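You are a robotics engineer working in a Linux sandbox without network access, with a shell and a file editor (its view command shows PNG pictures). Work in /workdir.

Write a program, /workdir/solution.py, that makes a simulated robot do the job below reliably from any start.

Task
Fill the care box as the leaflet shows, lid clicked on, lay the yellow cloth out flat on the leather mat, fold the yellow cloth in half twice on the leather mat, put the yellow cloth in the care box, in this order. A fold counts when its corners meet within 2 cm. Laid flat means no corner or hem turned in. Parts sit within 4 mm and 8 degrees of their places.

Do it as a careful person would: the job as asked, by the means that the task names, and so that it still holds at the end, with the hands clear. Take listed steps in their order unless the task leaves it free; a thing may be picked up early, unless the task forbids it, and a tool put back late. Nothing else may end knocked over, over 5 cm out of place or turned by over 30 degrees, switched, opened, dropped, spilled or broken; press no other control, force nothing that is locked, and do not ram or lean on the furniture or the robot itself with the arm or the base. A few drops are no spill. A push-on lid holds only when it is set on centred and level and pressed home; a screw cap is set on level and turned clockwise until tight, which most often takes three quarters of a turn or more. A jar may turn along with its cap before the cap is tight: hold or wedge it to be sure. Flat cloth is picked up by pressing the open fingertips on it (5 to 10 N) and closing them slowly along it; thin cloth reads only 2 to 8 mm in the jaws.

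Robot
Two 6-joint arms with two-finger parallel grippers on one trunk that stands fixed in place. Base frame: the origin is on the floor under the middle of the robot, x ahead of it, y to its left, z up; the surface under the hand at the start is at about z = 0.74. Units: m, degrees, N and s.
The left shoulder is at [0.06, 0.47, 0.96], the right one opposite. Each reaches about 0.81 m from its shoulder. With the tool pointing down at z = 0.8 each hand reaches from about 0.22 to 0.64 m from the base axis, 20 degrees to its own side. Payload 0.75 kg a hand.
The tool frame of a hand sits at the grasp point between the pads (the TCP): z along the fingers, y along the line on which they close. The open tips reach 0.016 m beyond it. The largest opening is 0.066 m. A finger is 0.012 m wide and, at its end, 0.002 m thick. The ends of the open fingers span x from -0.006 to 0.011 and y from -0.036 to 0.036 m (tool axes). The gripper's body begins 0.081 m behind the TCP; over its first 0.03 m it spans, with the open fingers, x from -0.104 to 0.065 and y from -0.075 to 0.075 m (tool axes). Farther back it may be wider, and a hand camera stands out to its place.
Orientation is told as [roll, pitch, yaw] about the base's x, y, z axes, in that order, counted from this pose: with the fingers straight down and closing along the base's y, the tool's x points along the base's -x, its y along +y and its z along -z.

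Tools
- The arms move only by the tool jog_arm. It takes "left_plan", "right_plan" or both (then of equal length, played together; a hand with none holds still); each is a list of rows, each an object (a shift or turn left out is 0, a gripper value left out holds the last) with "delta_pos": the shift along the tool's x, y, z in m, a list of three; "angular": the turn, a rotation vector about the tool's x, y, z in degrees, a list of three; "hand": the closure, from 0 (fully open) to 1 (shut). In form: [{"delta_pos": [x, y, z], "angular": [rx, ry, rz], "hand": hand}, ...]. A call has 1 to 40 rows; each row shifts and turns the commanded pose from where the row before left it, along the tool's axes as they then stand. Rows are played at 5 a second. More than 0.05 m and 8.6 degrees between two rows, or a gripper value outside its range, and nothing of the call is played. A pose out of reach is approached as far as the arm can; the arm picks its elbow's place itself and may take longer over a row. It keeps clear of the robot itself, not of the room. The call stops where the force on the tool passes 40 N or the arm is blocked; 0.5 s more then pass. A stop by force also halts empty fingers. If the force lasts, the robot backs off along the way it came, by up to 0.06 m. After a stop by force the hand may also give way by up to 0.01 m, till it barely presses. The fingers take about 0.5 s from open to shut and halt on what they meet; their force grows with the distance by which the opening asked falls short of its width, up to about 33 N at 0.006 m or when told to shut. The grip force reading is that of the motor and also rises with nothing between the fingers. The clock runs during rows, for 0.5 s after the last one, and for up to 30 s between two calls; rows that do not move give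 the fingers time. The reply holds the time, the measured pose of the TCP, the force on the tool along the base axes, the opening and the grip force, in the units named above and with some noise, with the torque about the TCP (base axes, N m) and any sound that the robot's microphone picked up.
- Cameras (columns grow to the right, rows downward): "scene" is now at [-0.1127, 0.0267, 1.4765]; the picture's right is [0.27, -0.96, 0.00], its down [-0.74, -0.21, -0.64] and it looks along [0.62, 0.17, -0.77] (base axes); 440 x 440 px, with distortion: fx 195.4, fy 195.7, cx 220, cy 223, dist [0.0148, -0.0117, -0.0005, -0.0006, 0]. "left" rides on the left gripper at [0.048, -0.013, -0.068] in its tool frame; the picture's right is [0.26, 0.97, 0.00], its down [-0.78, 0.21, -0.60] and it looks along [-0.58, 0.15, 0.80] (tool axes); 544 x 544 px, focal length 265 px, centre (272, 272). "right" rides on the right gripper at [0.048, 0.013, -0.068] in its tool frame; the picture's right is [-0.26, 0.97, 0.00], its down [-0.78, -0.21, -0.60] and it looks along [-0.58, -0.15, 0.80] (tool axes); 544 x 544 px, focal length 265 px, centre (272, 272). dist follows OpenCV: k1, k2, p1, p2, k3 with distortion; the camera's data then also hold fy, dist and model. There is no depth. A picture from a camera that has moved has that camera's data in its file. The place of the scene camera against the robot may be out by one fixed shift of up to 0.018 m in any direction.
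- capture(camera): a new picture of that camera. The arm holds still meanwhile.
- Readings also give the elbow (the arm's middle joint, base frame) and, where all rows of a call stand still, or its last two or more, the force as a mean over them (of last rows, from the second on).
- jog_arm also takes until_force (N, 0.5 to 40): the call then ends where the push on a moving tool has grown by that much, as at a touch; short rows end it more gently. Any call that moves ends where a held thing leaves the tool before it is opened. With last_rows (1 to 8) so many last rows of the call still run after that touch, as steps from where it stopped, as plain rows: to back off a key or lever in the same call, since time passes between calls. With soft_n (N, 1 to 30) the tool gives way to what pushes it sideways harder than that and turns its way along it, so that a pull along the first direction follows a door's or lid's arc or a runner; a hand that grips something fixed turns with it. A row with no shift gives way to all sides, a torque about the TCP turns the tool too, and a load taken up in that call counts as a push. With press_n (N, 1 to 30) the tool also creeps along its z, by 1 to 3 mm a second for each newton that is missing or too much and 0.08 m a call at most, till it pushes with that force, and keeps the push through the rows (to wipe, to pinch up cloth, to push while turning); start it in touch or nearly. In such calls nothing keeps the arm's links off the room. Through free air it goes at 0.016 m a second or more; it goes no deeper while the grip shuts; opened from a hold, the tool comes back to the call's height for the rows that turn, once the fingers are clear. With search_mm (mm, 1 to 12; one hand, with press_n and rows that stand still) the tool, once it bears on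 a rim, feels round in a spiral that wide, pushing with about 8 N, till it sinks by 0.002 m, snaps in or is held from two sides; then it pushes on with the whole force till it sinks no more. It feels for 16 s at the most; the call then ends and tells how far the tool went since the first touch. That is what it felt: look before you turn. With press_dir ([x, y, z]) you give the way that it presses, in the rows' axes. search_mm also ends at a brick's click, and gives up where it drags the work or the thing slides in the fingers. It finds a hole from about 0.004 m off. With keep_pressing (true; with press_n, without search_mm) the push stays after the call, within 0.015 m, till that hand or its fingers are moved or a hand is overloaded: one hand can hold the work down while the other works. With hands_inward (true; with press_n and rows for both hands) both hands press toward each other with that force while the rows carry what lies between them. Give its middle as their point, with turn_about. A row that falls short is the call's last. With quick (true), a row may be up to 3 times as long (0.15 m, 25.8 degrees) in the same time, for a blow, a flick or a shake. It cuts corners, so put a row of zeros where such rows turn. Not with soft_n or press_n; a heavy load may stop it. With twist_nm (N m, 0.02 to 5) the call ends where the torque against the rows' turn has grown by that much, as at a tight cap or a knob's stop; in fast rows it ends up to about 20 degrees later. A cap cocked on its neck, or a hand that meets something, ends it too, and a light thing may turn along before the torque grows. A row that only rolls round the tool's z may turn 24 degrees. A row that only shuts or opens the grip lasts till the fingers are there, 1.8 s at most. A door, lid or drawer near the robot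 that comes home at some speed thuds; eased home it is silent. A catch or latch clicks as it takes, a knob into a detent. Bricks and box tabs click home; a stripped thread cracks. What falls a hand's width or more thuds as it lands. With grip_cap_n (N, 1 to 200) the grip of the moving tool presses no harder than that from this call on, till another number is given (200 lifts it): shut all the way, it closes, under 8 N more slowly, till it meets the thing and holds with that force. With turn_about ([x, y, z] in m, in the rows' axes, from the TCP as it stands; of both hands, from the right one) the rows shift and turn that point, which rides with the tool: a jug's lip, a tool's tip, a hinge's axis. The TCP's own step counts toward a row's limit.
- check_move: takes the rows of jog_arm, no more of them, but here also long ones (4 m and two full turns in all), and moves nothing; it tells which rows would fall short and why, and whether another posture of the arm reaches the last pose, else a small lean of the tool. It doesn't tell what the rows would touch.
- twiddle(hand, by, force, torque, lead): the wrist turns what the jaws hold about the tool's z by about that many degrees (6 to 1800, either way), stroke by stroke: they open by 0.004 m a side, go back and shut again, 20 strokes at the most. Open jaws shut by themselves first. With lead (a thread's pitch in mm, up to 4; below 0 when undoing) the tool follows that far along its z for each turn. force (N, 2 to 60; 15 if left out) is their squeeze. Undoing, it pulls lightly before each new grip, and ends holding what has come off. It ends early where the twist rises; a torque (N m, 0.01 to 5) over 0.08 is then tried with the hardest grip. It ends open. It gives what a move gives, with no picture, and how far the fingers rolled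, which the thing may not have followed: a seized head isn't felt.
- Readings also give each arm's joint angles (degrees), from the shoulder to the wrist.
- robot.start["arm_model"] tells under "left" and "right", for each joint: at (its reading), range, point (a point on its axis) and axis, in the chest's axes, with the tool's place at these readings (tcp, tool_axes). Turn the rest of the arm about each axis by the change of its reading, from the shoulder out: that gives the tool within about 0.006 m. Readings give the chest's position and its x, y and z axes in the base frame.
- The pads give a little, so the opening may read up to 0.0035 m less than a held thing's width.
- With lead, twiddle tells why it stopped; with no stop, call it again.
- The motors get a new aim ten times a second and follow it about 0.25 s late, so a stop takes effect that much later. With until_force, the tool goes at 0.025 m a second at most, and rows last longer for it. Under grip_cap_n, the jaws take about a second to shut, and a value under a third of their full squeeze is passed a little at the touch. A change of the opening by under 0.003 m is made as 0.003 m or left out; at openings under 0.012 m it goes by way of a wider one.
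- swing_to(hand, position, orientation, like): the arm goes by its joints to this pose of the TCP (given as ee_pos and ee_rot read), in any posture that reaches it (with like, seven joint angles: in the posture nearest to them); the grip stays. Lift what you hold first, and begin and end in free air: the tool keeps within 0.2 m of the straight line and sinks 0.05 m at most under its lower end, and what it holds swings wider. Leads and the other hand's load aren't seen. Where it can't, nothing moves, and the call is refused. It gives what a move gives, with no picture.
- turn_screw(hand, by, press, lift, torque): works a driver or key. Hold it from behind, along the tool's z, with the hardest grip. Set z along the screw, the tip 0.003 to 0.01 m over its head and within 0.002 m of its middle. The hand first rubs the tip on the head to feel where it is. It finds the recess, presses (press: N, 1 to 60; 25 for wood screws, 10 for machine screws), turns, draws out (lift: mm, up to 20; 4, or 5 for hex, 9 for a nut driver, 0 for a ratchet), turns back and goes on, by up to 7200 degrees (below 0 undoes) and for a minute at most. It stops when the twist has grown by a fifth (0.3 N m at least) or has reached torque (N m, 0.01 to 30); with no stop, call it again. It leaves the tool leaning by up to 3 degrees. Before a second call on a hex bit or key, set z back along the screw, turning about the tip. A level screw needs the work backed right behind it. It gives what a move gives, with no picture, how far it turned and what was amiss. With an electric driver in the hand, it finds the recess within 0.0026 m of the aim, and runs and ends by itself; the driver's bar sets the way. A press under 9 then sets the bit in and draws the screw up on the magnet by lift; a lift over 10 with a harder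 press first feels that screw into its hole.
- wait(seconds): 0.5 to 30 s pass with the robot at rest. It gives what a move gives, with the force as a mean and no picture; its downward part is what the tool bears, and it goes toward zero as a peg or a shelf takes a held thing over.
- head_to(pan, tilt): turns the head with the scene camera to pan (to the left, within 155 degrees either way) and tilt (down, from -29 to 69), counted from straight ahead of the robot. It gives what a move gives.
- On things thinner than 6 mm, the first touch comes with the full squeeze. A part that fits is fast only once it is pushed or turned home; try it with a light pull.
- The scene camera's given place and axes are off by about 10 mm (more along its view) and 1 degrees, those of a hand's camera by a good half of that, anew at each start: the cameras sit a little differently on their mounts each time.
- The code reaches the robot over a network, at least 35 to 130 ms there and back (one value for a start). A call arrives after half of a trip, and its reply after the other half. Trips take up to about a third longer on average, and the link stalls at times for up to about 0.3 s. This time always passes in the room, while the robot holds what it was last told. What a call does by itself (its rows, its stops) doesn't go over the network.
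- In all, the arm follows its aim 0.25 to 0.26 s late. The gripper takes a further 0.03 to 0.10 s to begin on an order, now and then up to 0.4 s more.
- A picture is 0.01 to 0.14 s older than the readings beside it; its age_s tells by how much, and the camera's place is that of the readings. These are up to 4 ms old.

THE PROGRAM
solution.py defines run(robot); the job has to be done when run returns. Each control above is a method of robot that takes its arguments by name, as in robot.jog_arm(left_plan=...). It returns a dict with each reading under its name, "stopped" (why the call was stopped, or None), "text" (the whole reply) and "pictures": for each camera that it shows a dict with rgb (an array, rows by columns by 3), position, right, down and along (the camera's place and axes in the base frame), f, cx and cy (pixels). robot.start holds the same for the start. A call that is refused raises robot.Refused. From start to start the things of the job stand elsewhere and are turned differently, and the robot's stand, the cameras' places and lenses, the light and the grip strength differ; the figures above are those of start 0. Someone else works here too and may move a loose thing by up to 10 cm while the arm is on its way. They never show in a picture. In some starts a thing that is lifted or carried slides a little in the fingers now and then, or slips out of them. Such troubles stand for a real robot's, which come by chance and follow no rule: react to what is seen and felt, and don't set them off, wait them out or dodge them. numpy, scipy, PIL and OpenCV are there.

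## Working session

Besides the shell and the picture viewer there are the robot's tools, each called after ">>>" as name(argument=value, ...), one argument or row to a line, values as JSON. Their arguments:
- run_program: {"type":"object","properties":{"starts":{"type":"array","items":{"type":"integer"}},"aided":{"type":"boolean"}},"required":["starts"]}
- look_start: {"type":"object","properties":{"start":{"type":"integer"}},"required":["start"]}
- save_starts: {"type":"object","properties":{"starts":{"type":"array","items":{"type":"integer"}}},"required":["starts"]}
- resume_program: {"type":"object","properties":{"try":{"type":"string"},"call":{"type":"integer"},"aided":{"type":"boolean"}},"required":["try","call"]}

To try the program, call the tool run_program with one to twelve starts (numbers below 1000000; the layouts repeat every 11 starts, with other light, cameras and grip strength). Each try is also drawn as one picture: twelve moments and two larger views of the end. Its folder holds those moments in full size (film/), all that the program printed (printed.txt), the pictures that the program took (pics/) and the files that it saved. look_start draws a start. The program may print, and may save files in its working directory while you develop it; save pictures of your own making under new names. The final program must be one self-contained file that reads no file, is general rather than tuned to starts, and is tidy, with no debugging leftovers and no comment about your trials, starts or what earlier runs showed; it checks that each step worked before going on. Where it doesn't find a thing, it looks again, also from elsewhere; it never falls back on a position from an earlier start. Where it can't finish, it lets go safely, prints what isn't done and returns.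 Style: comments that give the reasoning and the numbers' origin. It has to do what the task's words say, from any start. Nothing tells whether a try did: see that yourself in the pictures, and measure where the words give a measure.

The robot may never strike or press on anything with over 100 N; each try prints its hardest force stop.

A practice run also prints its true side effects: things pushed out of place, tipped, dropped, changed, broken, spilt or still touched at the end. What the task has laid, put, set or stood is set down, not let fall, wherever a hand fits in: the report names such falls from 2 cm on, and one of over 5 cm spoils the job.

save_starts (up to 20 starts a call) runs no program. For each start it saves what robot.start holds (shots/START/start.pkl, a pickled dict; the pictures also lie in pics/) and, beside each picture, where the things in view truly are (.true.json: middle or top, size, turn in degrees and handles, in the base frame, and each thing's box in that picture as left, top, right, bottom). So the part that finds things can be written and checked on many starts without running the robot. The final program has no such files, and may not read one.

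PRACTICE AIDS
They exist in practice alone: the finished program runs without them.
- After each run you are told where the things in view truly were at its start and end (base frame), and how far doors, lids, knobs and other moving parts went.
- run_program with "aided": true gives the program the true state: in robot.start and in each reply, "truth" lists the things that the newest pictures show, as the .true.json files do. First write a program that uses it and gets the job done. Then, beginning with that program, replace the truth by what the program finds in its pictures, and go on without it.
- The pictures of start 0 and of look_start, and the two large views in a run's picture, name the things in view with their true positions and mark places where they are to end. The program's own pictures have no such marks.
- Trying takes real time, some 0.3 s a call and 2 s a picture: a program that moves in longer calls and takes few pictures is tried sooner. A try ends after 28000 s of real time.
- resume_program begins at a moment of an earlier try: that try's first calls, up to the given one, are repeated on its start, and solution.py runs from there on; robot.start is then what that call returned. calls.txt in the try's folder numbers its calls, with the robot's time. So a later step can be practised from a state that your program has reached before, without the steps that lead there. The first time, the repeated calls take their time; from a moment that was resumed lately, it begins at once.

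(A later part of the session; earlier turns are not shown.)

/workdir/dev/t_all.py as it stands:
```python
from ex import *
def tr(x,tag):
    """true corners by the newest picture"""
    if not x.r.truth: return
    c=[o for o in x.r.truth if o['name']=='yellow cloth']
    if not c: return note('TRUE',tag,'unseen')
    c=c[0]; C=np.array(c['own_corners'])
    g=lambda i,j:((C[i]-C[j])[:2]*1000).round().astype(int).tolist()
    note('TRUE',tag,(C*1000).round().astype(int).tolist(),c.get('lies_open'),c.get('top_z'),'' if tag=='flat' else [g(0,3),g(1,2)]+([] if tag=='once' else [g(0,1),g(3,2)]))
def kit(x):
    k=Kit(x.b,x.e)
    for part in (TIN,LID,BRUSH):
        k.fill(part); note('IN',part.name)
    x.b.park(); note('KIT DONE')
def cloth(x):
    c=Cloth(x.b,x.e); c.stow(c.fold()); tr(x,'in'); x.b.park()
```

```bash
cd /workdir; cat src/b_motion.py; cat src/g_cloth_vision.py; cat dev/lib.py dev/t_all.py dev/ex.py dev/n2.sh dev/k5.py
```

```text
# ----------------------------------------------------------------------------
# Arms
# ----------------------------------------------------------------------------
CLEAR_Z = 0.86       # the TCP, and a part that it holds, pass over all that lies about
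PARKED = {"left": np.array([0.33, 0.47, 1.08]), "right": np.array([0.33, -0.42, 1.08])}


class Arm:
    """Closed-form model of one arm, and its true pose against the read one.

    The link sizes are those of robot.start["arm_model"].  The true joint angles
    differ from the read ones by an offset each, and the fingers sit a little off
    the TCP; `offsets` holds these nine numbers, which are fitted to pictures.
    """

    UPPER, UPPER_SKEW = np.hypot(0.06, 0.3), np.degrees(np.arctan2(0.06, 0.3))
    FORE, HAND = 0.3, 0.2
    REACH = 0.588        # shoulder to wrist; straight is 0.606, where the arm is limp

    def __init__(self, side, start):
        self.side = side
        self.sign = -1.0 if side == "left" else 1.0      # the arms mirror each other
        self.shoulder = np.add(start["arm_model"][side]["point"][1], start["chest position"]).round(3)
        self.offsets = np.zeros(9)

    def forward(self, q):
        base = about_z(self.sign * q[0])
        fore = base @ about_y(q[1] + q[2])
        axes = fore @ about_z(self.sign * q[3]) @ about_y(q[4]) @ about_z(self.sign * q[5])
        elbow = self.shoulder + self.UPPER * (base @ about_y(q[1] + self.UPPER_SKEW))[:, 2]
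        return elbow + self.FORE * fore[:, 2] + self.HAND * axes[:, 2], axes

    def stretch(self, pos, axes):
        """Distance from the shoulder to the wrist."""
        return norm(pos - self.HAND * axes[:, 2] - self.shoulder)

    def inverse(self, pos, axes):
        """Joint angles with the elbow up and the forearm rolled by less than a quarter turn."""
        wrist = pos - self.HAND * axes[:, 2] - self.shoulder
        a, b = self.UPPER, self.FORE
        bend = np.arccos(np.clip((wrist @ wrist - a * a - b * b) / (2 * a * b), -1, 1))
        upper = np.degrees(np.arctan2(np.hypot(wrist[0], wrist[1]), wrist[2])
                           - np.arctan2(b * np.sin(bend), a + b * np.cos(bend)))
        bend = np.degrees(bend)
        m = (about_z(bearing(wrist)) @ about_y(upper + bend)).T @ axes
        roll = wrap(bearing(m[:, 2]), 180)
        m = about_z(-roll) @ m
        return np.array([self.sign * bearing(wrist), upper - self.UPPER_SKEW, bend + self.UPPER_SKEW,
                         self.sign * roll, bearing([m[2, 2], m[0, 2]]), self.sign * bearing([m[1, 1], m[1, 0]])])

    def shifted(self, pos, axes, by):
        """The pose after each joint has turned `by` further."""
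        q = self.inverse(pos, axes)
        (p0, a0), (p1, a1) = self.forward(q), self.forward(q + by)
        return pos + p1 - p0, a1 @ a0.T @ axes

    def true_pose(self, pos, axes):
        pos, axes = self.shifted(pos, axes, self.offsets[:6])
        return pos + axes @ self.offsets[6:], axes

    def read_pose(self, pos, axes):
        return self.shifted(pos - axes @ self.offsets[6:], axes, -self.offsets[:6])

    def outward(self, pos):
        """Bearing of a place from the shoulder."""
        return bearing(np.asarray(pos)[:2] - self.shoulder[:2])

    def reaches(self, pos, axes):
        """Within reach, with some degrees to spare.  The wrist may be straight only in the arm's plane."""
        q = self.inverse(pos, axes)
        return (0.2 < self.stretch(pos, axes) <= self.REACH and q[1] < 69 and q[4] < 120 and abs(q[5]) < 168
                and abs(q[3]) < (70 if q[4] > 15 else 3))

    def leaning(self, tip, yaw, level=False, least=0.0, reach=REACH):
        """The most upright tool axes that bring the fingertips to `tip`.

        With `level` the hand leans about its closing line only, so that both
        fingertips are equally high.
        """
        toward = self.outward(tip)
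        if level:
            toward = yaw if abs(wrap(yaw - toward)) <= 90 else yaw + 180
        for tilt in np.arange(least, 70, 1.0):
            axes = attitude(yaw, tilt, toward)
            pos = tip - TIP * axes[:, 2]
            if self.stretch(pos, axes) <= reach and self.inverse(pos, axes)[1] < 67:
                break
        return axes


class Body:
    """Moves the hands between true poses.

    jog_arm takes steps from the commanded pose, so that pose is tracked here.
    Each joint's command leads the way it goes by its friction (`lead`, -1 to 1),
    and carries a `trim` for what the readings show to be left over.
    """

    def __init__(self, robot):
        self.robot = robot
        self.state, self.heard, self.short = robot.start, "", False
        self.arms = {h: Arm(h, robot.start) for h in HANDS}
        self.command, self.aim, self.trim, self.lead, self.angles, self.pressed_at = {}, {}, {}, {}, {}, {}
        for hand in HANDS:
            self.resync(hand)

    def reading(self, hand):
        turn = Rotation.from_euler("xyz", self.state[hand + "_ee_rot"], degrees=True)
        return np.array(self.state[hand + "_ee_pos"]), turn.as_matrix() @ FINGERS_DOWN

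    def pose(self, hand):
        return self.arms[hand].true_pose(*self.reading(hand))

    def fingertips(self, hand):
        pos, axes = self.pose(hand)
        return pos + TIP * axes[:, 2]

    def width(self, hand):
        return self.state[hand + "_width"]

    def resync(self, hand):
        """After a stop the command stands where the tool does."""
        self.command[hand] = self.reading(hand)
        self.aim[hand] = self.pose(hand)
        self.angles[hand] = self.arms[hand].inverse(*self.reading(hand))
        self.trim[hand], self.lead[hand], self.pressed_at[hand] = np.zeros(6), np.zeros(6), np.inf

    def line(self, hand, start, goal, step, turn=7.0, count=None):
        """Poses along a straight line; the roll goes the way the wrist can turn."""
        arm, ends = self.arms[hand], []
        for pos, axes in (start, goal):
            yaw, tilt, toward = attitude_parts(axes)
            out = arm.outward(pos - arm.HAND * axes[:, 2])
            ends.append(np.r_[pos, out + wrap(yaw - out), tilt * heading(toward)[:2]])
        gap = ends[1] - ends[0]
        count = count or int(np.ceil(max(norm(gap[:3]) / step, norm(gap[3:]) / turn, 1)))
        points = [ends[0] + gap * k / count for k in range(1, count + 1)]
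        return [(v[:3], attitude(v[3], norm(v[4:]), bearing(v[4:]))) for v in points]

    def rows(self, hand, poses):
        """jog_arm rows for true poses; advances the tracked command."""
        arm, trim, rows = self.arms[hand], self.trim[hand], []
        for pos, axes in poses:
            self.aim[hand] = (pos, axes)
            pos, axes = arm.read_pose(pos, axes)
            angles = arm.inverse(pos, axes) + trim
            self.lead[hand] = np.clip(self.lead[hand] + wrap(angles - self.angles[hand]) / 0.2, -1, 1)
            self.angles[hand] = angles
            # The shoulder's friction and sag grow with the load, so with the reach.
            out = norm((pos - arm.shoulder)[:2])
            friction = np.array([0.08, 0.1 + 1.1 * out, 0.2, 0.15, 0.15, 0.05])
            sag = np.array([0, max(2.4 * out - 0.55, 0), 0, 0, 0, 0])
            pos, axes = arm.shifted(pos, axes, trim + self.lead[hand] * friction - sag)
            beyond = arm.stretch(pos, axes) - 0.600      # a command out of reach would be lost
            if beyond > 0:
                pos = pos - beyond * unit(pos - arm.HAND * axes[:, 2] - arm.shoulder)
            last_pos, last_axes = self.command[hand]
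            shift, turn = last_axes.T @ (pos - last_pos), rot_vec(last_axes.T @ axes)
            shift *= min(1.0, 0.049 / max(norm(shift), 1e-9))         # a row's limits
            turn *= min(1.0, np.radians(8.4) / max(norm(turn), 1e-9))
            self.command[hand] = (last_pos + last_axes @ shift, last_axes @ rot(turn))
            rows.append({"delta_pos": shift.tolist(), "angular": np.degrees(turn).tolist()})
        return rows

    def play(self, plans, **options):
        """Plays rows for one or both hands.  Returns whether they ended early."""
        count = max(len(rows) for rows in plans.values())
        for first in range(0, count, 40):
            size = min(40, count - first)
            call = {h + "_plan": (rows[first:first + size] + [{}] * size)[:size] for h, rows in plans.items()}
            self.state = self.robot.jog_arm(**call, **options)
            self.heard += self.state.get("heard") or ""
            if self.state["stopped"]:
                break
        # A row that falls short ends the call for both hands, and only the distance left over tells of it.
        # The height is not known while a press has moved the command.
        self.short = any(norm((self.command[hand][0] - self.reading(hand)[0])
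                              * [1, 1, "press_n" not in options and self.pressed_at[hand] == np.inf]) > 0.04 for hand in plans)
        if self.short and not self.state["stopped"] and "until_force" not in options: note("SHORT", [(h, (1000 * self.pose(h)[0]).round().tolist(), (1000 * self.aim[h][0]).round().tolist()) for h in plans])
        for hand in plans:
            height = self.pose(hand)[0][2]
            sunk = (height - self.aim[hand][0][2]) * UP
            if self.state["stopped"] or self.short:
                self.resync(hand)
            elif "press_n" in options or height > self.pressed_at[hand] + 0.005:
                # A press moves the command down by itself; how far past the contact shows once the hand has risen.
                self.command[hand] = self.command[hand][0] + sunk, self.command[hand][1]
                arm, self.pressed_at[hand] = self.arms[hand], np.inf
                if "press_n" in options:
                    self.aim[hand], self.pressed_at[hand] = raised(self.aim[hand], sunk[2]), height
                else:                           # the trim's upward part goes too, or both would grow with every press
                    pos, axes = arm.shifted(*self.aim[hand], self.trim[hand])
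                    extra = pos[2] - self.aim[hand][0][2]
                    self.command[hand] = raised(self.command[hand], -extra)
                    self.trim[hand] = wrap(arm.inverse(pos - extra * UP, axes) - arm.inverse(*self.aim[hand]))
                self.angles[hand] = arm.inverse(*arm.read_pose(*self.aim[hand])) + self.trim[hand]
        return self.state["stopped"] or self.short

    def move(self, hand, *way, step=0.04, opening=None, **options):
        """Moves one hand through (position, axes) way points."""
        poses = []
        for pos, axes in way:
            start = poses[-1] if poses else self.aim[hand]
            poses += self.line(hand, start, (np.asarray(pos, float), axes), step)
        rows = self.rows(hand, poses)
        if opening is not None:
            rows[0]["hand"] = 1 - opening / MAX_OPEN
        return self.play({hand: rows}, **options)

    def shift(self, hand, by, **options):
        pos, axes = self.aim[hand]
        return self.move(hand, (pos + by, axes), **options)

    def move_both(self, *way, step=0.03, **options):
        """Moves both hands in step through {hand: (position, axes)} way points."""
        poses, last = {h: [] for h in HANDS}, dict(self.aim)
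        for goal in way:
            goal = {h: (np.asarray(goal[h][0], float), goal[h][1]) for h in HANDS}
            count = max(len(self.line(h, last[h], goal[h], step)) for h in HANDS)
            for hand in HANDS:
                poses[hand] += self.line(hand, last[hand], goal[hand], step, count=count)
            last = goal
        return self.play({h: self.rows(h, poses[h]) for h in HANDS}, **options)

    def settle(self, *hands, within=0.0015, tries=4):
        """Trims the command until the hands are read at their aims."""
        for _ in range(tries):
            plans = {}
            for hand in hands:
                arm, (pos, axes), (now, now_axes) = self.arms[hand], self.aim[hand], self.pose(hand)
                if norm(pos - now) > within or norm(rot_vec(axes @ now_axes.T)) > 7 * within:
                    miss = wrap(arm.inverse(pos, axes) - arm.inverse(now, now_axes))
                    self.trim[hand] = np.clip(self.trim[hand] + 0.8 * miss, -4, 4)
                    plans[hand] = self.rows(hand, [self.aim[hand]])
            if not plans:
                return
            self.play(plans)

    def set_opening(self, hands, opening, rows=1, **options):
        plans = {}
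        for hand in hands:
            widths = np.linspace(self.width(hand), opening, rows + 1)[1:]
            plans[hand] = [{"hand": float(np.clip(1 - w / MAX_OPEN, 0, 1))} for w in widths]
        return self.play(plans, **options)

    def shut(self, hand, force):
        """Closes the fingers and returns the width of what they meet."""
        self.play({hand: [{"hand": 1.0}]}, grip_cap_n=force)
        self.play({hand: [{}]})
        return self.width(hand)

    def press(self, hand, force, rows, **options):
        """Plays rows while the hand presses straight down."""
        down = self.reading(hand)[1].T @ -UP
        return self.play({hand: rows}, press_n=force, press_dir=down.tolist(), **options)

    def lower(self, hand, pose, above=0.004, within=0.001):
        """Comes down to a pose, squaring up the hand a little above it."""
        stopped = self.move(hand, raised(pose, above), step=0.02)
        self.settle(hand, within=within)
        return stopped or self.move(hand, pose, step=0.006)

    def back_off(self, *hands):
        """Lets go without flinging anything, and rises clear."""
        for hand in hands:
            self.set_opening([hand], min(self.width(hand) + 0.014, MAX_OPEN))
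        apart = at_height(self.aim["left"][0] - self.aim["right"][0], 0)
        if norm(apart) < 0.25:                  # side by side, they would block each other's way up
            self.move_both({hand: (self.aim[hand][0] - 0.06 * self.arms[hand].sign * unit(apart) + 0.02 * UP, self.aim[hand][1])
                            for hand in HANDS})
        for hand in hands:
            if self.aim[hand][0][2] < CLEAR_Z - 0.01:
                self.move(hand, (at_height(self.aim[hand][0], CLEAR_Z), self.aim[hand][1]), step=0.02)
        self.set_opening(hands, MAX_OPEN, grip_cap_n=200)

    def travel(self, hand, pos, axes, **options):
        """Goes to a pose by way of a height that clears everything on the table."""
        (now, now_axes), way = self.aim[hand], []
        if norm((pos - now)[:2]) > 0.03 or norm(rot_vec(now_axes.T @ axes)) > 0.3:
            if now[2] < CLEAR_Z - 0.01:
                way.append((at_height(now, CLEAR_Z), now_axes))
            if pos[2] < CLEAR_Z - 0.01:
                way.append((at_height(pos, CLEAR_Z), axes))
        return self.move(hand, *way, (pos, axes), **options)

    def park(self, *hands):
        """Takes the hands out of the scene camera's view of the table."""
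        for attempt in range(3):
            plans = {}
< truncated lines 290-482 >
...-22:]; pic['n']=s.n
        pic['state']={k:v for k,v in s.state.items() if k not in('pictures','truth','text')}
        pic['truth']=s.truth=r.get('truth'); s.pics.append(pic); return r
    def __getattr__(s,k):
        f=getattr(s.r,k)
        def g(**a):
            s.n+=1; s.state=f(**a)
            if s.state.get('stopped') and 'until_force' not in a and 'search_mm' not in a: note('STOP',s.n,s.state['stopped'].split(';')[0][8:90])
            odd=[l for l in s.state.get('text','').split('\n') if l and not l.startswith(('left','right','chest','head','time','heard','stopped','stops so far'))and 'stops so far' not in l]
            if odd and not s.state.get('stopped'): note('TEXT',odd,[k for k in s.state if not k.startswith(('left','right','chest','head','t','pic','stopped'))])
            if s.state.get('heard'): note('HEARD',s.n,s.state['heard'])
            return s.state
        return g
def calstate(e): return dict(off={h:e.body.arms[h].offsets for h in HANDS},cams={n:(c.error,c.grey,getattr(c,'mount',None)) for n,c in e.cameras.items()},fingers={n:c.fingers for n,c in e.cameras.items()},mat=e.mat,box=e.box)
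def restore(c,arms,cams):
    for h in HANDS: arms[h].offsets=c['off'][h]
    for n,(a,b,m) in c['cams'].items(): cams[n].error=a; cams[n].grey=b; cams[n].mount=m
    for n,f in c.get('fingers',{}).items(): cams[n].fingers=f
class LBody(Body):
    def play(s,plans,**o):
        before={h:s.reading(h) for h in plans}; cmd={h:s.command[h] for h in plans}
        r=Body.play(s,plans,**o)
        s.__dict__.setdefault('log',[]).extend(dict(h=h,n=s.robot.n,cmd=cmd[h],before=before[h],read=s.reading(h),o=o,stop=r,rows=len(plans[h])) for h in plans)
        return r
    def settle(s,*hands,**k):
        n=s.robot.n; m0=[s.aim[h][0]-s.pose(h)[0] for h in hands]; Body.settle(s,*hands,**k)
        s.__dict__.setdefault('slog',[]).extend((h,s.robot.n-n,m,s.aim[h][0]-s.pose(h)[0],k) for h,m in zip(hands,m0))
class X:
    def __init__(s,robot,survey=False):
        s0=pickle.load(open('/workdir/shots/0/start.pkl','rb'))
        if len(robot.start.get('pictures',{}))<3:
            st=dict(robot.start)
            if 'left_ee_pos' not in st: st=dict(robot.wait(seconds=0.5))
            st['arm_model']=s0['arm_model']; st['pictures']=s0['pictures']; robot.start=st
        s.r=REC[0]=Rec(robot); lib.print=note; s.b=LBody(s.r); s.e=Eyes(s.b); f=f'/workdir/dev/cal/{START}.pkl'
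        if os.path.exists(f) and not survey:
            c=pickle.load(open(f,'rb')); restore(c,s.b.arms,s.e.cameras); s.e.mat=c['mat']; s.e.box=c['box']
            for h in HANDS: s.b.resync(h)
            s.b.park() if robot.start['time']==0 else 0
            if robot.start['time']==0: s.b.state=s.r.head_to(pan=12,tilt=53)
        else:
            s.e.survey(); pickle.dump(calstate(s.e),open(f,"wb"))
    def cap(s,cam,tag=''):
        s.r.tag=tag; v=View(s.r.capture(camera=cam)['pictures'][cam],s.e.cameras[cam]); s.r.tag=''; return v
    def T(s,name): return T(s.r.truth,name)
    def cloth(s,tag=''):
        s.cap('scene',tag); c=s.T('yellow cloth'); C=np.array(c['own_corners'])
        print(s.r.n,tag,'cloth',(C*1000).round().astype(int).tolist(),c.get('lies_open'),c.get('top_z'),{k:v for k,v in c.items() if k not in('own_corners','lies_open','top_z','name','corners','box','centre')} or '')
        s.off=s.e.mat[:3]-np.array([0.455,0.195+0.05*(START%11==8),0.742]); return C+s.off[:C.shape[1]]
    def st(s,h,tag=''):
        S=s.b.state; print(s.r.n,tag,h,'t',S['time'],'tip',s.b.fingertips(h),'F',S[h+'_wrist_force'],'w',S[h+'_width'],S[h+'_finger_force'],{k:v for k,v in S.items() if not k.startswith(('left','right','chest','head','t','pic','stopped'))} or '')
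    def save(s): pickle.dump({'pics':s.r.pics,'start':s.r.start,'cal':calstate(s.e),'log':s.b.__dict__.get('log'),'slog':s.b.__dict__.get('slog')},open('data.pkl','wb'))
    def P(s,h,tip,yaw,least=0,R=None,level=False):
        tip=np.array(tip,float); R=s.b.arms[h].leaning(tip,yaw,level,least) if R is None else R; return tip-TIP*R[:,2],R
def main(go,**k):
    def run(robot):
        x=X(robot,**k)
        try: go(x)
        except Exception as e: note(traceback.format_exc()); print(repr(e))
        finally: x.save()
    return run
def pinch(x,h,p,yaw,w=0.036,zt=0.741,press=6,n=6,cap=False,R=None,least=0,roll=0,sweep=0,soft=None,tag='',gcap=200,wend=0.0):
    b=x.b; A=b.arms[h]; A.REACH=0.575; pos,R=x.P(h,at_height(p,zt),yaw,R=R,level=True,least=least); del A.REACH
    R=R@rot([np.radians(roll-sweep),0,0]); cx=0.004-0.0045*np.clip(R[2,0]/0.15,-1,1); pos=at_height(p,zt)-TIP*R[:,2]-cx*R[:,0]
    b.travel(h,pos+0.03*UP,R,opening=w); b.move(h,(pos+0.012*UP,R),step=0.02); b.settle(h,within=0.001,tries=3)
    b.move(h,(pos+0.001*UP,R),step=0.01)
    o=dict(press_n=press,press_dir=(R.T@-UP).tolist())
    if soft: o['soft_n']=soft
    b.play({h:[{}]*5},**o)
    a=b.pose(h)[1]; t0=b.fingertips(h)+cx*a[:,0]; F=b.state[h+'_wrist_force'][2]
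    if cap==True: x.cap(h,'pressed')
    o.pop('soft_n',0); w0=b.width(h)
    rows=[{'hand':float(1-(wend+(w0-wend)*(1-k/n))/MAX_OPEN)} for k in range(1,n+1)]; o['grip_cap_n']=gcap
    if sweep:
        for r in rows[:n*2//3]: r['angular']=[2*sweep/(n*2//3),0,0]
        o['turn_about']=[0,0,TIP]
    if b.play({h:rows},**o): b.play({h:[rows[-1],{}]},**o)
    a2=b.pose(h)[1]
    print(x.r.n,tag,h[0],'tilt %.0f roll %.1f>%.1f'%(attitude_parts(R)[1],-np.degrees(a[2,1]),-np.degrees(a2[2,1])),(1000*(t0-at_height(p,zt))).round().astype(int),'F',F,'W',b.width(h),b.state[h+'_finger_force'])
    if cap: x.cap(h,tag or 'closed')
    return 0.0007<b.width(h)<0.025
def tipdir(x,view,c,z=0.742,r=0.03):
    """dev: direction in which the corner at c points, from the cloth mask"""
    a=np.arange(0,360,3.); P=at_height(c,z)+r*np.stack([heading(t) for t in a]); m=sample(view.mask('cloth'),view.project(P))
    v=(m[:,None]*np.stack([heading(t) for t in a])).sum(0); return bearing(-v),m.mean()*360
def pickyaw(x,h,p,d):
    out=x.b.arms[h].outward(p); return min((d+180,d),key=lambda y:abs(wrap(y-out))-(40 if y==d+180 else 0))
def release(x,hands,w=0.03,up=0.05):
    b=x.b; b.set_opening(hands,w,3)
    b.play({h:b.rows(h,b.line(h,b.aim[h],(b.aim[h][0]+up*UP,b.aim[h][1]),0.015)) for h in hands})

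def getcorner(x,h,c,dist=0.22):
    v=x.e.look(h,at_height(c,0.742),dist); cs=seen_corners(v,Area.around(c,0.12,0.0007),0.742)
    k=min(cs,key=lambda k:norm((k.tip-at_height(c,0.742))[:2])); print('corner',k.tip,[round(bearing(a)) for a in k.hems],np.round(k.lengths,3)); return k
def hempinch(x,h,k,i,w=0.05,along=None,inn=0.012,**o):
    p=k.tip+(along or w/2+0.009)*k.hems[i]+inn*k.hems[1-i]; yaw=bearing(k.hems[i])+90; out=x.b.arms[h].outward(p)
    yaw=out+wrap(yaw-out,180); return pinch(x,h,p,yaw,w=w,**o)
def two(x,xx,z,yc,d,yl=0,yr=0): return {'left':x.P('left',[xx,yc+d/2,z],yl),'right':x.P('right',[xx,yc-d/2,z],yr)}

def mk(C,i):
    """corner object from true corners"""
    t=at_height(C[i],0.743); return Corner(t,[unit(at_height(C[(i+d)%4]-C[i],0)) for d in(1,-1)],[.3,.3])
def top(x,tag,c=(0.41,0.19),dist=0.42):
    x.b.park('right'); x.r.tag=tag; v=x.e.look('left',at_height(c,0.74),dist,yaw=0,tilt=-8); x.r.tag=''; return v
def slide(x,h,p0,p1,zt=0.744,press=4,w=0.0,yaw=None,tag=''):
    b=x.b; A=b.arms[h]; A.REACH=0.57; p0=at_height(p0,zt); p1=at_height(p1,zt)
    yaw=A.outward(p0) if yaw is None else yaw
    far=max((p0,p1),key=lambda p:norm((p-A.shoulder)[:2])); R=A.leaning(far,yaw,w>0); del A.REACH
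    cx=0.004-0.0045*np.clip(R[2,0]/0.15,-1,1); pos=p0-TIP*R[:,2]-cx*R[:,0]
    b.travel(h,pos+0.03*UP,R,opening=w); b.move(h,(pos+0.008*UP,R),step=0.02); b.settle(h,within=0.002,tries=2); b.move(h,(pos+0.001*UP,R),step=0.01)
    o=dict(press_n=press,press_dir=(R.T@-UP).tolist()); n=int(np.ceil(norm(p1-p0)/0.006))
    b.play({h:[{}]*3+[{'delta_pos':(R.T@(p1-p0)/n).tolist()}]*n},**o)
    t=b.fingertips(h)+cx*R[:,0]; print(x.r.n,tag,'slide miss',(1000*(t-p1)).round(),b.state[h+'_wrist_force'])
    b.shift(h,0.03*UP,step=0.015)
def nextjob():
    f='/workdir/dev/queue.txt'; L=[l for l in open(f).read().split('\n') if l.strip()]
    open(f,'w').write('\n'.join(L[1:])); print('JOB',L[0]); return eval('dict(%s)'%L[0])
def laydown(x,hands,v,theta,L=0.135,end=0.012,drag=0.0,log=True,top=0.165,back=0,th0=0):
    """hands hold a crest; lift, then lay down moving along v"""
    b=x.b; p0={h:(b.fingertips(h),b.pose(h)[1]) for h in hands}; ax=np.cross(UP,v)
    def at(d,z,th=0):
        g={}
        for h in hands:
            R=rot(np.radians(th)*ax)@p0[h][1]; g[h]=(p0[h][0]+(d-back*(z!=top or d!=0))*v+z*UP-TIP*R[:,2],R)
        return g
    def go(*way,step):
        if len(hands)==2: b.move_both(*way,step=step)
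        else: b.move(hands[0],*[w[hands[0]] for w in way],step=step)
    go(at(0,top),step=0.015)
    if log: x.cloth('up')
    go(at(1e-6,top-0.005,th0),*[at(0.01+(L+drag-0.01)*t,L+(end-L)*t,th0+(theta-th0)*t) for t in np.linspace(0,1,6)],step=0.012)
    print('lag',[((b.aim[h][0]-b.pose(h)[0])*1000).round().tolist() for h in hands],[b.width(h) for h in hands])
    if log: x.cloth('down')
def letgo(x,hands,w=0.02,back=0.04):
    b=x.b; b.set_opening(hands,w,3)
    b.play({h:b.rows(h,b.line(h,b.aim[h],(b.aim[h][0]-back*b.aim[h][1][:,2],b.aim[h][1]),0.012)) for h in hands})
def gaps(C,pairs): print('gaps',[((C[i]-C[j])[:2]*1000).round().astype(int).tolist() for i,j in pairs])
def scoop(x,h,p,d,lean=45,w=0.025,run=0.035,before=0.012,press=5,zt=0.742,flip=False,cap=True,close=True,step=0.004,spin=0,tag=''):
    """lower finger slides on the mat along d, starting `before` ahead of edge point p"""
    b=x.b; d=unit(at_height(d,0)); out=b.arms[h].outward(p); yaw=out+wrap(bearing(d)+90-out,180)+180*flip
    R=attitude(yaw+spin,lean,bearing(d)); s=-np.sign(R[2,1])
    off=np.array([0.004,s*(w/2+0.002),TIP]); pos=at_height(p,zt)-before*d-R@off
    b.travel(h,pos+0.02*UP,R,opening=w); b.move(h,(pos+0.008*UP,R),step=0.02); b.settle(h,within=0.002,tries=2); b.move(h,(pos+0.001*UP,R),step=0.01)
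    o=dict(press_n=press,press_dir=(R.T@-UP).tolist()); n=int(np.ceil(run/step))
    b.play({h:[{}]*3+[{'delta_pos':(R.T@d*run/n).tolist()}]*n},**o)
    a,A=b.pose(h); print('scoop',tag,((a+A@off-at_height(p,zt))*1000).round(),b.state[h+'_wrist_force'])
    if cap: x.cap(h,tag)
    if not close: return
    n=4; b.play({h:[{'hand':float(1-w*(1-k/n)/MAX_OPEN),'delta_pos':[0,s*w/2/n*0.9,0]} for k in range(1,n+1)]+[{}]}); print('W',b.width(h)); b.resync(h)

def quiet(x):
    x.cap('scene','q'); return np.array(x.T('yellow cloth')['own_corners'])+x.e.mat[:3]-np.array([0.455,0.195+0.05*(START%11==8),0.742])
def edgegrip(x,h,p,d,w=0.044,gap=0.004,pin=0.0,press=8,zt=0.743,roll=1.5,gcap=5,n=6,flip=False,lean=0,cap=True,tag=''):
    """outer finger on the mat `gap` outside edge point p, inner finger on the cloth; d points inward"""
    b=x.b; A=b.arms[h]; d=unit(at_height(d,0)); out=A.outward(p); yaw=out+wrap(bearing(d)+90-out,180)+180*flip
    c=at_height(p,zt)+(w/2-gap)*d; A.REACH=0.575; R=A.leaning(c,yaw,True,lean); del A.REACH
    R=rot(np.radians(-roll)*np.cross(UP,d))@R; cx=0.004-0.0045*np.clip(R[2,0]/0.15,-1,1); pos=c-TIP*R[:,2]-cx*R[:,0]
    b.travel(h,pos+0.03*UP,R,opening=w); b.move(h,(pos+0.012*UP,R),step=0.02); b.settle(h,within=0.001,tries=3); b.move(h,(pos+0.001*UP,R),step=0.01)
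    o=dict(press_n=press,press_dir=(R.T@-UP).tolist()); b.play({h:[{}]*5},**o); t0=b.fingertips(h)+cx*R[:,0]
    if cap: x.cap(h,'pressed')
    w0=b.width(h); rows=[{'hand':float(1-w0*(1-k/n)/MAX_OPEN),'delta_pos':(R.T@d*pin*w/2/n).tolist()} for k in range(1,n+1)]; o['grip_cap_n']=gcap
    if b.play({h:rows+[{}]},**o): b.play({h:[{'hand':1.0},{}]},**o)
    print(x.r.n,tag,h[0],'tilt %.0f'%attitude_parts(R)[1],(1000*(t0-c)).round(),'moved',(1000*(b.fingertips(h)+cx*R[:,0]-t0)@d).round(),'W',b.width(h),b.state[h+'_finger_force'])
    if cap: x.cap(h,'closed')
    return 0.0007<b.width(h)<0.025
def carry(x,h,p1,R1,height,n=10,step=0.015):
    b=x.b; p0,R0=b.fingertips(h),b.pose(h)[1]; way=[]; rv=rot_vec(R1@R0.T)
    for t in np.linspace(0,1,n+1)[1:]:
        R=rot(rv*t)@R0; p=p0+(p1-p0)*(1-np.cos(np.pi*t))/2+height*np.sin(np.pi*t)*UP; way.append((p-TIP*R[:,2],R))
    return way
def spin(x,h,c0,c1,yaw0,by,w=0.066,press=4,zt=0.75):
    b=x.b; R=attitude(yaw0); pos=at_height(c0,zt)+TIP*UP-0.004*R[:,0]
    b.travel(h,pos+0.03*UP,R,opening=w); b.move(h,(pos+0.008*UP,R),step=0.02); b.settle(h,within=0.002,tries=2); b.move(h,(pos,R),step=0.01)
    n=int(np.ceil(max(abs(by)/6,norm(np.subtract(c1,c0)[:2])/0.006))); rows=[{}]*3; d=at_height(np.subtract(c1,c0),0)/n
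    for k in range(n): rows.append({'delta_pos':(attitude(yaw0+by*k/n).T@d).tolist(),'angular':[0,0,-by/n]})
    b.play({h:rows},press_n=press); print('spin',b.fingertips(h),np.round(attitude_parts(b.pose(h)[1])),b.state[h+'_wrist_force'])
    b.shift(h,0.04*UP,step=0.015)
#!/bin/bash
# n2.sh RUN pattern [tail]: chosen notes, one line per start
for d in $(ls -d /workdir/runs/$1_start* | sort -t t -k3 -n); do echo -n "== ${d##*start}: "; grep "$2" $d/notes.txt | tail -${3:-20} | sed 's/, /,/g; s/  */ /g; s/^[0-9]* //; s/^\(once\|twice\|spun\|flat\).*TRUE/\1/; s/width 0.0*/w/; s/^P //'"; s/'//g" | cut -c1-120 | tr '\n' '|'; echo; done
"""k5.py RUNS: per run pleat close-ups and the end from above"""
import sys,re; sys.path.insert(0,'/workdir/dev')
from lib import *
ims=[];lab=[];N=int(sys.argv[4]) if len(sys.argv)>4 else 300
for r in [q for a in sys.argv[1].split(',') for q in sorted(glob.glob(f'/workdir/runs/{a}'+('' if '_' in a else '_*')))]:
    n=r.split('/')[-1]; d,V=views(n); tags=[p['tag'] for p in d['pics']]
    for t in sys.argv[2].split(','):
        if t=='end':
            if 'probe end' not in tags: ims.append(np.zeros((N,N,3),np.uint8)); lab.append(''); continue
            i=tags.index('probe end'); c=np.array(T(d['pics'][i]['truth'],'yellow cloth')['centre'])[:2]; v=V(i-1); A=Area(c-0.12,c+0.12,0.24/N)
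            im=np.clip(v.flatten(v.rgb,A,0.745),0,255).astype(np.uint8)[::-1,::-1,::-1].copy(); l='end'
        elif t.startswith('S'):
            if 'probe '+t[1:] not in tags: ims.append(np.zeros((N,N,3),np.uint8)); lab.append(''); continue
            i=tags.index('probe '+t[1:]); c=V(i).project(np.array([[0.43,0.13,0.8]]))[0].astype(int); im=np.ascontiguousarray(d['pics'][i]['rgb'][c[1]-45:c[1]+45,c[0]-45:c[0]+45,::-1]); l=t
        else:
            wide=t.startswith('W'); t=t[wide:]
            if 'snap '+t not in tags: ims.append(np.zeros((N,N,3),np.uint8)); lab.append(''); continue
            p=d['pics'][tags.index('snap '+t)]; im=(p['rgb'] if wide else p['rgb'][90:310,190:410])[...,::-1].astype(np.float32)/255
            im=(np.clip(im/np.percentile(im,99.5),0,1)**0.6*255).astype(np.uint8); l=t+' %.1f'%(1000*p['state'][p['cam']+'_width'])
        ims.append(cv2.resize(im,(N,N),interpolation=cv2.INTER_CUBIC if im.shape[0]<N else cv2.INTER_AREA)); lab.append(n.replace('start','')+' '+l)
mont(ims,'/workdir/dev/m.png',cols=int(sys.argv[3]),size=(N,N),labels=lab)
```

```bash
cd /workdir; cp src/i_cloth.py dev/i_cloth_tent17.py; cat src/g_cloth_vision.py; grep -n "def probe" -A14 dev/*.py | head -70; grep -n "def tell" -A12 dev/*.py | head -40; grep -n "def snap" -A8 dev/*.py | head -20
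```

```text
# ----------------------------------------------------------------------------
# Seeing the cloth
# ----------------------------------------------------------------------------
CLOTH_SIDE = 0.298
CORNER_WAYS = np.array([[-1, -1, 0], [1, -1, 0], [1, 1, 0], [-1, 1, 0]])     # near right, far right, far left, near left


class Corner:
    """A tip of the cloth's outline, the directions of its two hems, anticlockwise, and whether it is sharp and square."""

    def __init__(self, tip, hems, z, square):
        self.tip, self.hems, self.square = at_height(tip, z), [at_height(hem, 0) for hem in hems], square


def outlines(mask, area):
    """The outlines of a mask's patches, anticlockwise, a point to the millimetre."""
    found = []
    for contour in cv2.findContours(np.uint8(mask > 0.5), cv2.RETR_EXTERNAL, cv2.CHAIN_APPROX_NONE)[0]:
        if cv2.contourArea(contour) * area.cell ** 2 > 0.03 ** 2:
            cols, rows = contour[::-1, 0].T
            points = ndimage.gaussian_filter1d(area.place(rows, cols), 1.0, axis=0, mode="wrap")
            run = np.r_[0, np.cumsum(np.linalg.norm(np.diff(points, axis=0), axis=1))]
            along = np.arange(0, run[-1], 0.001)
            points = np.stack([np.interp(along, run, points[:, i]) for i in (0, 1)], 1)
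            found.append(points if cv2.contourArea(np.float32(points), oriented=True) > 0 else points[::-1])
    return found


def cross(a, b):
    return a[..., 0] * b[..., 1] - a[..., 1] * b[..., 0]


def inner_angles(points, arm):
    """The angle at each point of an outline, between the points `arm` millimetres before and after it."""
    ahead, behind = np.roll(points, -arm, 0) - points, np.roll(points, arm, 0) - points
    return np.degrees(np.arctan2(cross(ahead, behind), (ahead * behind).sum(1))) % 360


def seen_corners(view, area, z):
    """The tips of the cloth's outline."""
    corners = []
    hidden = view.flatten(view.mask("dark") * (1 - view.mask("cloth")) - 1, area, z) > -0.5
    hidden = cv2.dilate(cv2.morphologyEx(np.uint8(hidden), cv2.MORPH_OPEN, np.ones((7, 7))), np.ones((7, 7)))
    for points in outlines(view.flatten(view.mask("cloth"), area, z), area):
        seen = area.look_up(hidden, points) == 0
        angle = inner_angles(points, 14)
        for i in np.flatnonzero((angle == ndimage.minimum_filter1d(angle, 21, mode="wrap")) & (angle < 155)):
            if not seen[np.arange(i - 16, i + 17) % len(points)].all():
                continue
            lines, lengths = [], []
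            for way in (1, -1):
                side = points[(i + way * np.arange(3, 40)) % len(points)]
                middle = side[:20].mean(0)
                along = np.linalg.svd(side[:20] - middle)[2][0]
                along *= np.sign(along @ (middle - points[i]))
                astray = abs(cross(along, side - middle)) > 0.001 + 0.00012 * np.arange(len(side))
                lengths.append(0.003 + 0.001 * np.argmax(np.r_[astray, True]))
                lines.append((middle, along))
            (p, a), (q, b) = lines
            between = np.degrees(np.arctan2(cross(a, b), a @ b))
            tip = p + a * cross(q - p, b) / (cross(a, b) or 1.0)
            if min(lengths) > 0.018 and 55 < between < 120 and norm(tip - points[i]) < 0.004:
                corners.append(Corner(tip, [a, b], z, True))
            else:
                corners.append(Corner(points[i], [heading(bearing(a + b) + turn) for turn in (-40, 40)], z, False))
    return corners


class Sheet:
    """The cloth's outline from above, taken as a quadrilateral."""

    def __init__(self, views, area, z):
        weights = [cv2.erode(view.shows(area, z), np.ones((9, 9))) for view in views]
        mask = sum(w * view.flatten(view.mask("cloth"), area, z) for w, view in zip(weights, views))
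        patches = outlines(cv2.GaussianBlur(mask / (sum(weights) + 1e-6), (0, 0), 1.0), area)
        if not patches:
            raise Miss("the cloth is not to be seen")
        flat = np.float32(max(patches, key=len))
        self.outline = np.c_[flat, np.full(len(flat), z)]
        moments = cv2.moments(flat * 1000)
        self.share = moments["m00"] / (1000 * CLOTH_SIDE) ** 2          # of the whole cloth's area
        self.centre = np.array([moments["m10"] / moments["m00"] / 1000, moments["m01"] / moments["m00"] / 1000, z])
        self.yaw = wrap(cv2.minAreaRect(flat * 1000)[2], 90)
        self.ahead, self.left = heading(self.yaw), heading(self.yaw + 90)
        farthest = (self.outline @ about_z(self.yaw) @ CORNER_WAYS.T).argmax(0)
        self.corners, self.angles = self.outline[farthest], inner_angles(flat, 25)[farthest]
        self.sides = np.linalg.norm(np.roll(self.corners, -1, 0) - self.corners, axis=1)
        self.diagonals = np.linalg.norm(self.corners[:2] - self.corners[2:], axis=1)

    def is_rectangle(self, depth, width, within):
        return (abs(self.sides - [depth, width, depth, width]).max() < within
                and abs(self.diagonals - np.hypot(depth, width)).max() < 1.2 * within)

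    def edge(self, point, outward):
        """Where the line through a point leaves the outline, in the direction `outward`."""
        near = self.outline[abs(cross(outward, self.outline - point)) < 0.006]
        beyond = (near - point) @ outward
        if not len(near):
            raise Miss("the cloth is out of shape")
        return at_height(point, self.centre[2]) + outward * np.median(beyond[beyond > beyond.max() - 0.01])
dev/lib.py:6:def probe(tag):
dev/lib.py-7-    r=REC[0]; r.tag='probe '+tag; r.capture(camera='scene'); r.tag=''
dev/lib.py-8-    c=[o for o in r.truth or [] if o['name']=='yellow cloth']
dev/lib.py-9-    if c:
dev/lib.py-10-        C=np.array(c[0]['own_corners'])*1000; g=lambda i,j:(C[i]-C[j]).round().astype(int).tolist(); note('   P',tag,'A',C[0,:2].round().astype(int).tolist(),'D',g(3,0)[:2],*(('CB',g(2,1)[:2]) if abs(C[0]-C[1]).max()>150 else ('B',g(1,0),'C',g(2,0))),round(1000*c[0]['top_z']))
dev/lib.py-11-def snap(tag,h='left'):
dev/lib.py-12-    r=REC[0]; r.tag='snap '+tag; r.capture(camera=h); r.tag=''
dev/lib.py-13-def tell(tag,s):
dev/lib.py-14-    mm=lambda a:(1000*np.array(a)).round().astype(int).tolist()
dev/lib.py-15-    c=[o for o in REC[0].truth or [] if o['name']=='yellow cloth']; t=''
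dev/lib.py-16-    if c:
dev/lib.py-17-        c=c[0]; C=np.array(c['own_corners'])[:,:2]; d=np.linalg.norm(C[:,None]-C,axis=2); u=np.sort(d[np.triu_indices(4,1)])
dev/lib.py-18-        t='TRUE %s z%d '%(c.get('lies_open'),1000*c['top_z'])+str(mm([d[0,2],d[1,3]] if tag=='taut' else u if tag=='flat' else u[:2] if tag in('once','spun') else u))
dev/lib.py-19-    note(tag,'%.3f'%s.share,mm(s.sides),mm(s.diagonals),s.angles.round().astype(int).tolist(),mm(s.centre[:2]),round(s.yaw),t)
dev/lib.py-20-for f in sorted(glob.glob('/workdir/src/[a-y]_*.py')): exec(compile(open(f).read(),f,'exec'))
dev/lib.py:13:def tell(tag,s):
dev/lib.py-14-    mm=lambda a:(1000*np.array(a)).round().astype(int).tolist()
dev/lib.py-15-    c=[o for o in REC[0].truth or [] if o['name']=='yellow cloth']; t=''
dev/lib.py-16-    if c:
dev/lib.py-17-        c=c[0]; C=np.array(c['own_corners'])[:,:2]; d=np.linalg.norm(C[:,None]-C,axis=2); u=np.sort(d[np.triu_indices(4,1)])
dev/lib.py-18-        t='TRUE %s z%d '%(c.get('lies_open'),1000*c['top_z'])+str(mm([d[0,2],d[1,3]] if tag=='taut' else u if tag=='flat' else u[:2] if tag in('once','spun') else u))
dev/lib.py-19-    note(tag,'%.3f'%s.share,mm(s.sides),mm(s.diagonals),s.angles.round().astype(int).tolist(),mm(s.centre[:2]),round(s.yaw),t)
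dev/lib.py-20-for f in sorted(glob.glob('/workdir/src/[a-y]_*.py')): exec(compile(open(f).read(),f,'exec'))
dev/lib.py-21-np.set_printoptions(precision=3,suppress=True,linewidth=200)
dev/lib.py-22-sys.path.insert(0,'/workdir/dev')
dev/lib.py-23-from mont import mont
dev/lib.py-24-def load(run): return pickle.load(open(glob.glob(f'/workdir/runs/{run}/data.pkl')[0],'rb'))
dev/lib.py-25-def T(truth,name): return [o for o in truth if o['name']==name][0]
dev/lib.py:11:def snap(tag,h='left'):
dev/lib.py-12-    r=REC[0]; r.tag='snap '+tag; r.capture(camera=h); r.tag=''
dev/lib.py-13-def tell(tag,s):
dev/lib.py-14-    mm=lambda a:(1000*np.array(a)).round().astype(int).tolist()
dev/lib.py-15-    c=[o for o in REC[0].truth or [] if o['name']=='yellow cloth']; t=''
dev/lib.py-16-    if c:
dev/lib.py-17-        c=c[0]; C=np.array(c['own_corners'])[:,:2]; d=np.linalg.norm(C[:,None]-C,axis=2); u=np.sort(d[np.triu_indices(4,1)])
dev/lib.py-18-        t='TRUE %s z%d '%(c.get('lies_open'),1000*c['top_z'])+str(mm([d[0,2],d[1,3]] if tag=='taut' else u if tag=='flat' else u[:2] if tag in('once','spun') else u))
dev/lib.py-19-    note(tag,'%.3f'%s.share,mm(s.sides),mm(s.diagonals),s.angles.round().astype(int).tolist(),mm(s.centre[:2]),round(s.yaw),t)
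--
dev/t_v3.py:2:def snap(x,tag,cams=('left',)):
dev/t_v3.py-3-    for h in cams:
dev/t_v3.py-4-        x.r.tag='snap '+tag; x.r.capture(camera=h); x.r.tag=''
dev/t_v3.py-5-    c=[o for o in x.r.truth or [] if o['name']=='yellow cloth']
dev/t_v3.py-6-    if c:
dev/t_v3.py-7-        C=np.array(c[0]['own_corners'])*1000; g=lambda i,j:(C[i]-C[j]).round().astype(int).tolist(); note('   P',tag,'DA',g(3,0),'BA',g(1,0),'CA',g(2,0),'top',round(1000*c[0]['top_z']))
dev/t_v3.py-8-def wipe(x,c,corner,left,ahead,inside=0.035,opening=0.045,h=0.007):
dev/t_v3.py-9-    b=c.body; yaw=bearing(-left)
dev/t_v3.py-10-    p=at_height(corner,c.z+h)-inside*ahead
--
```

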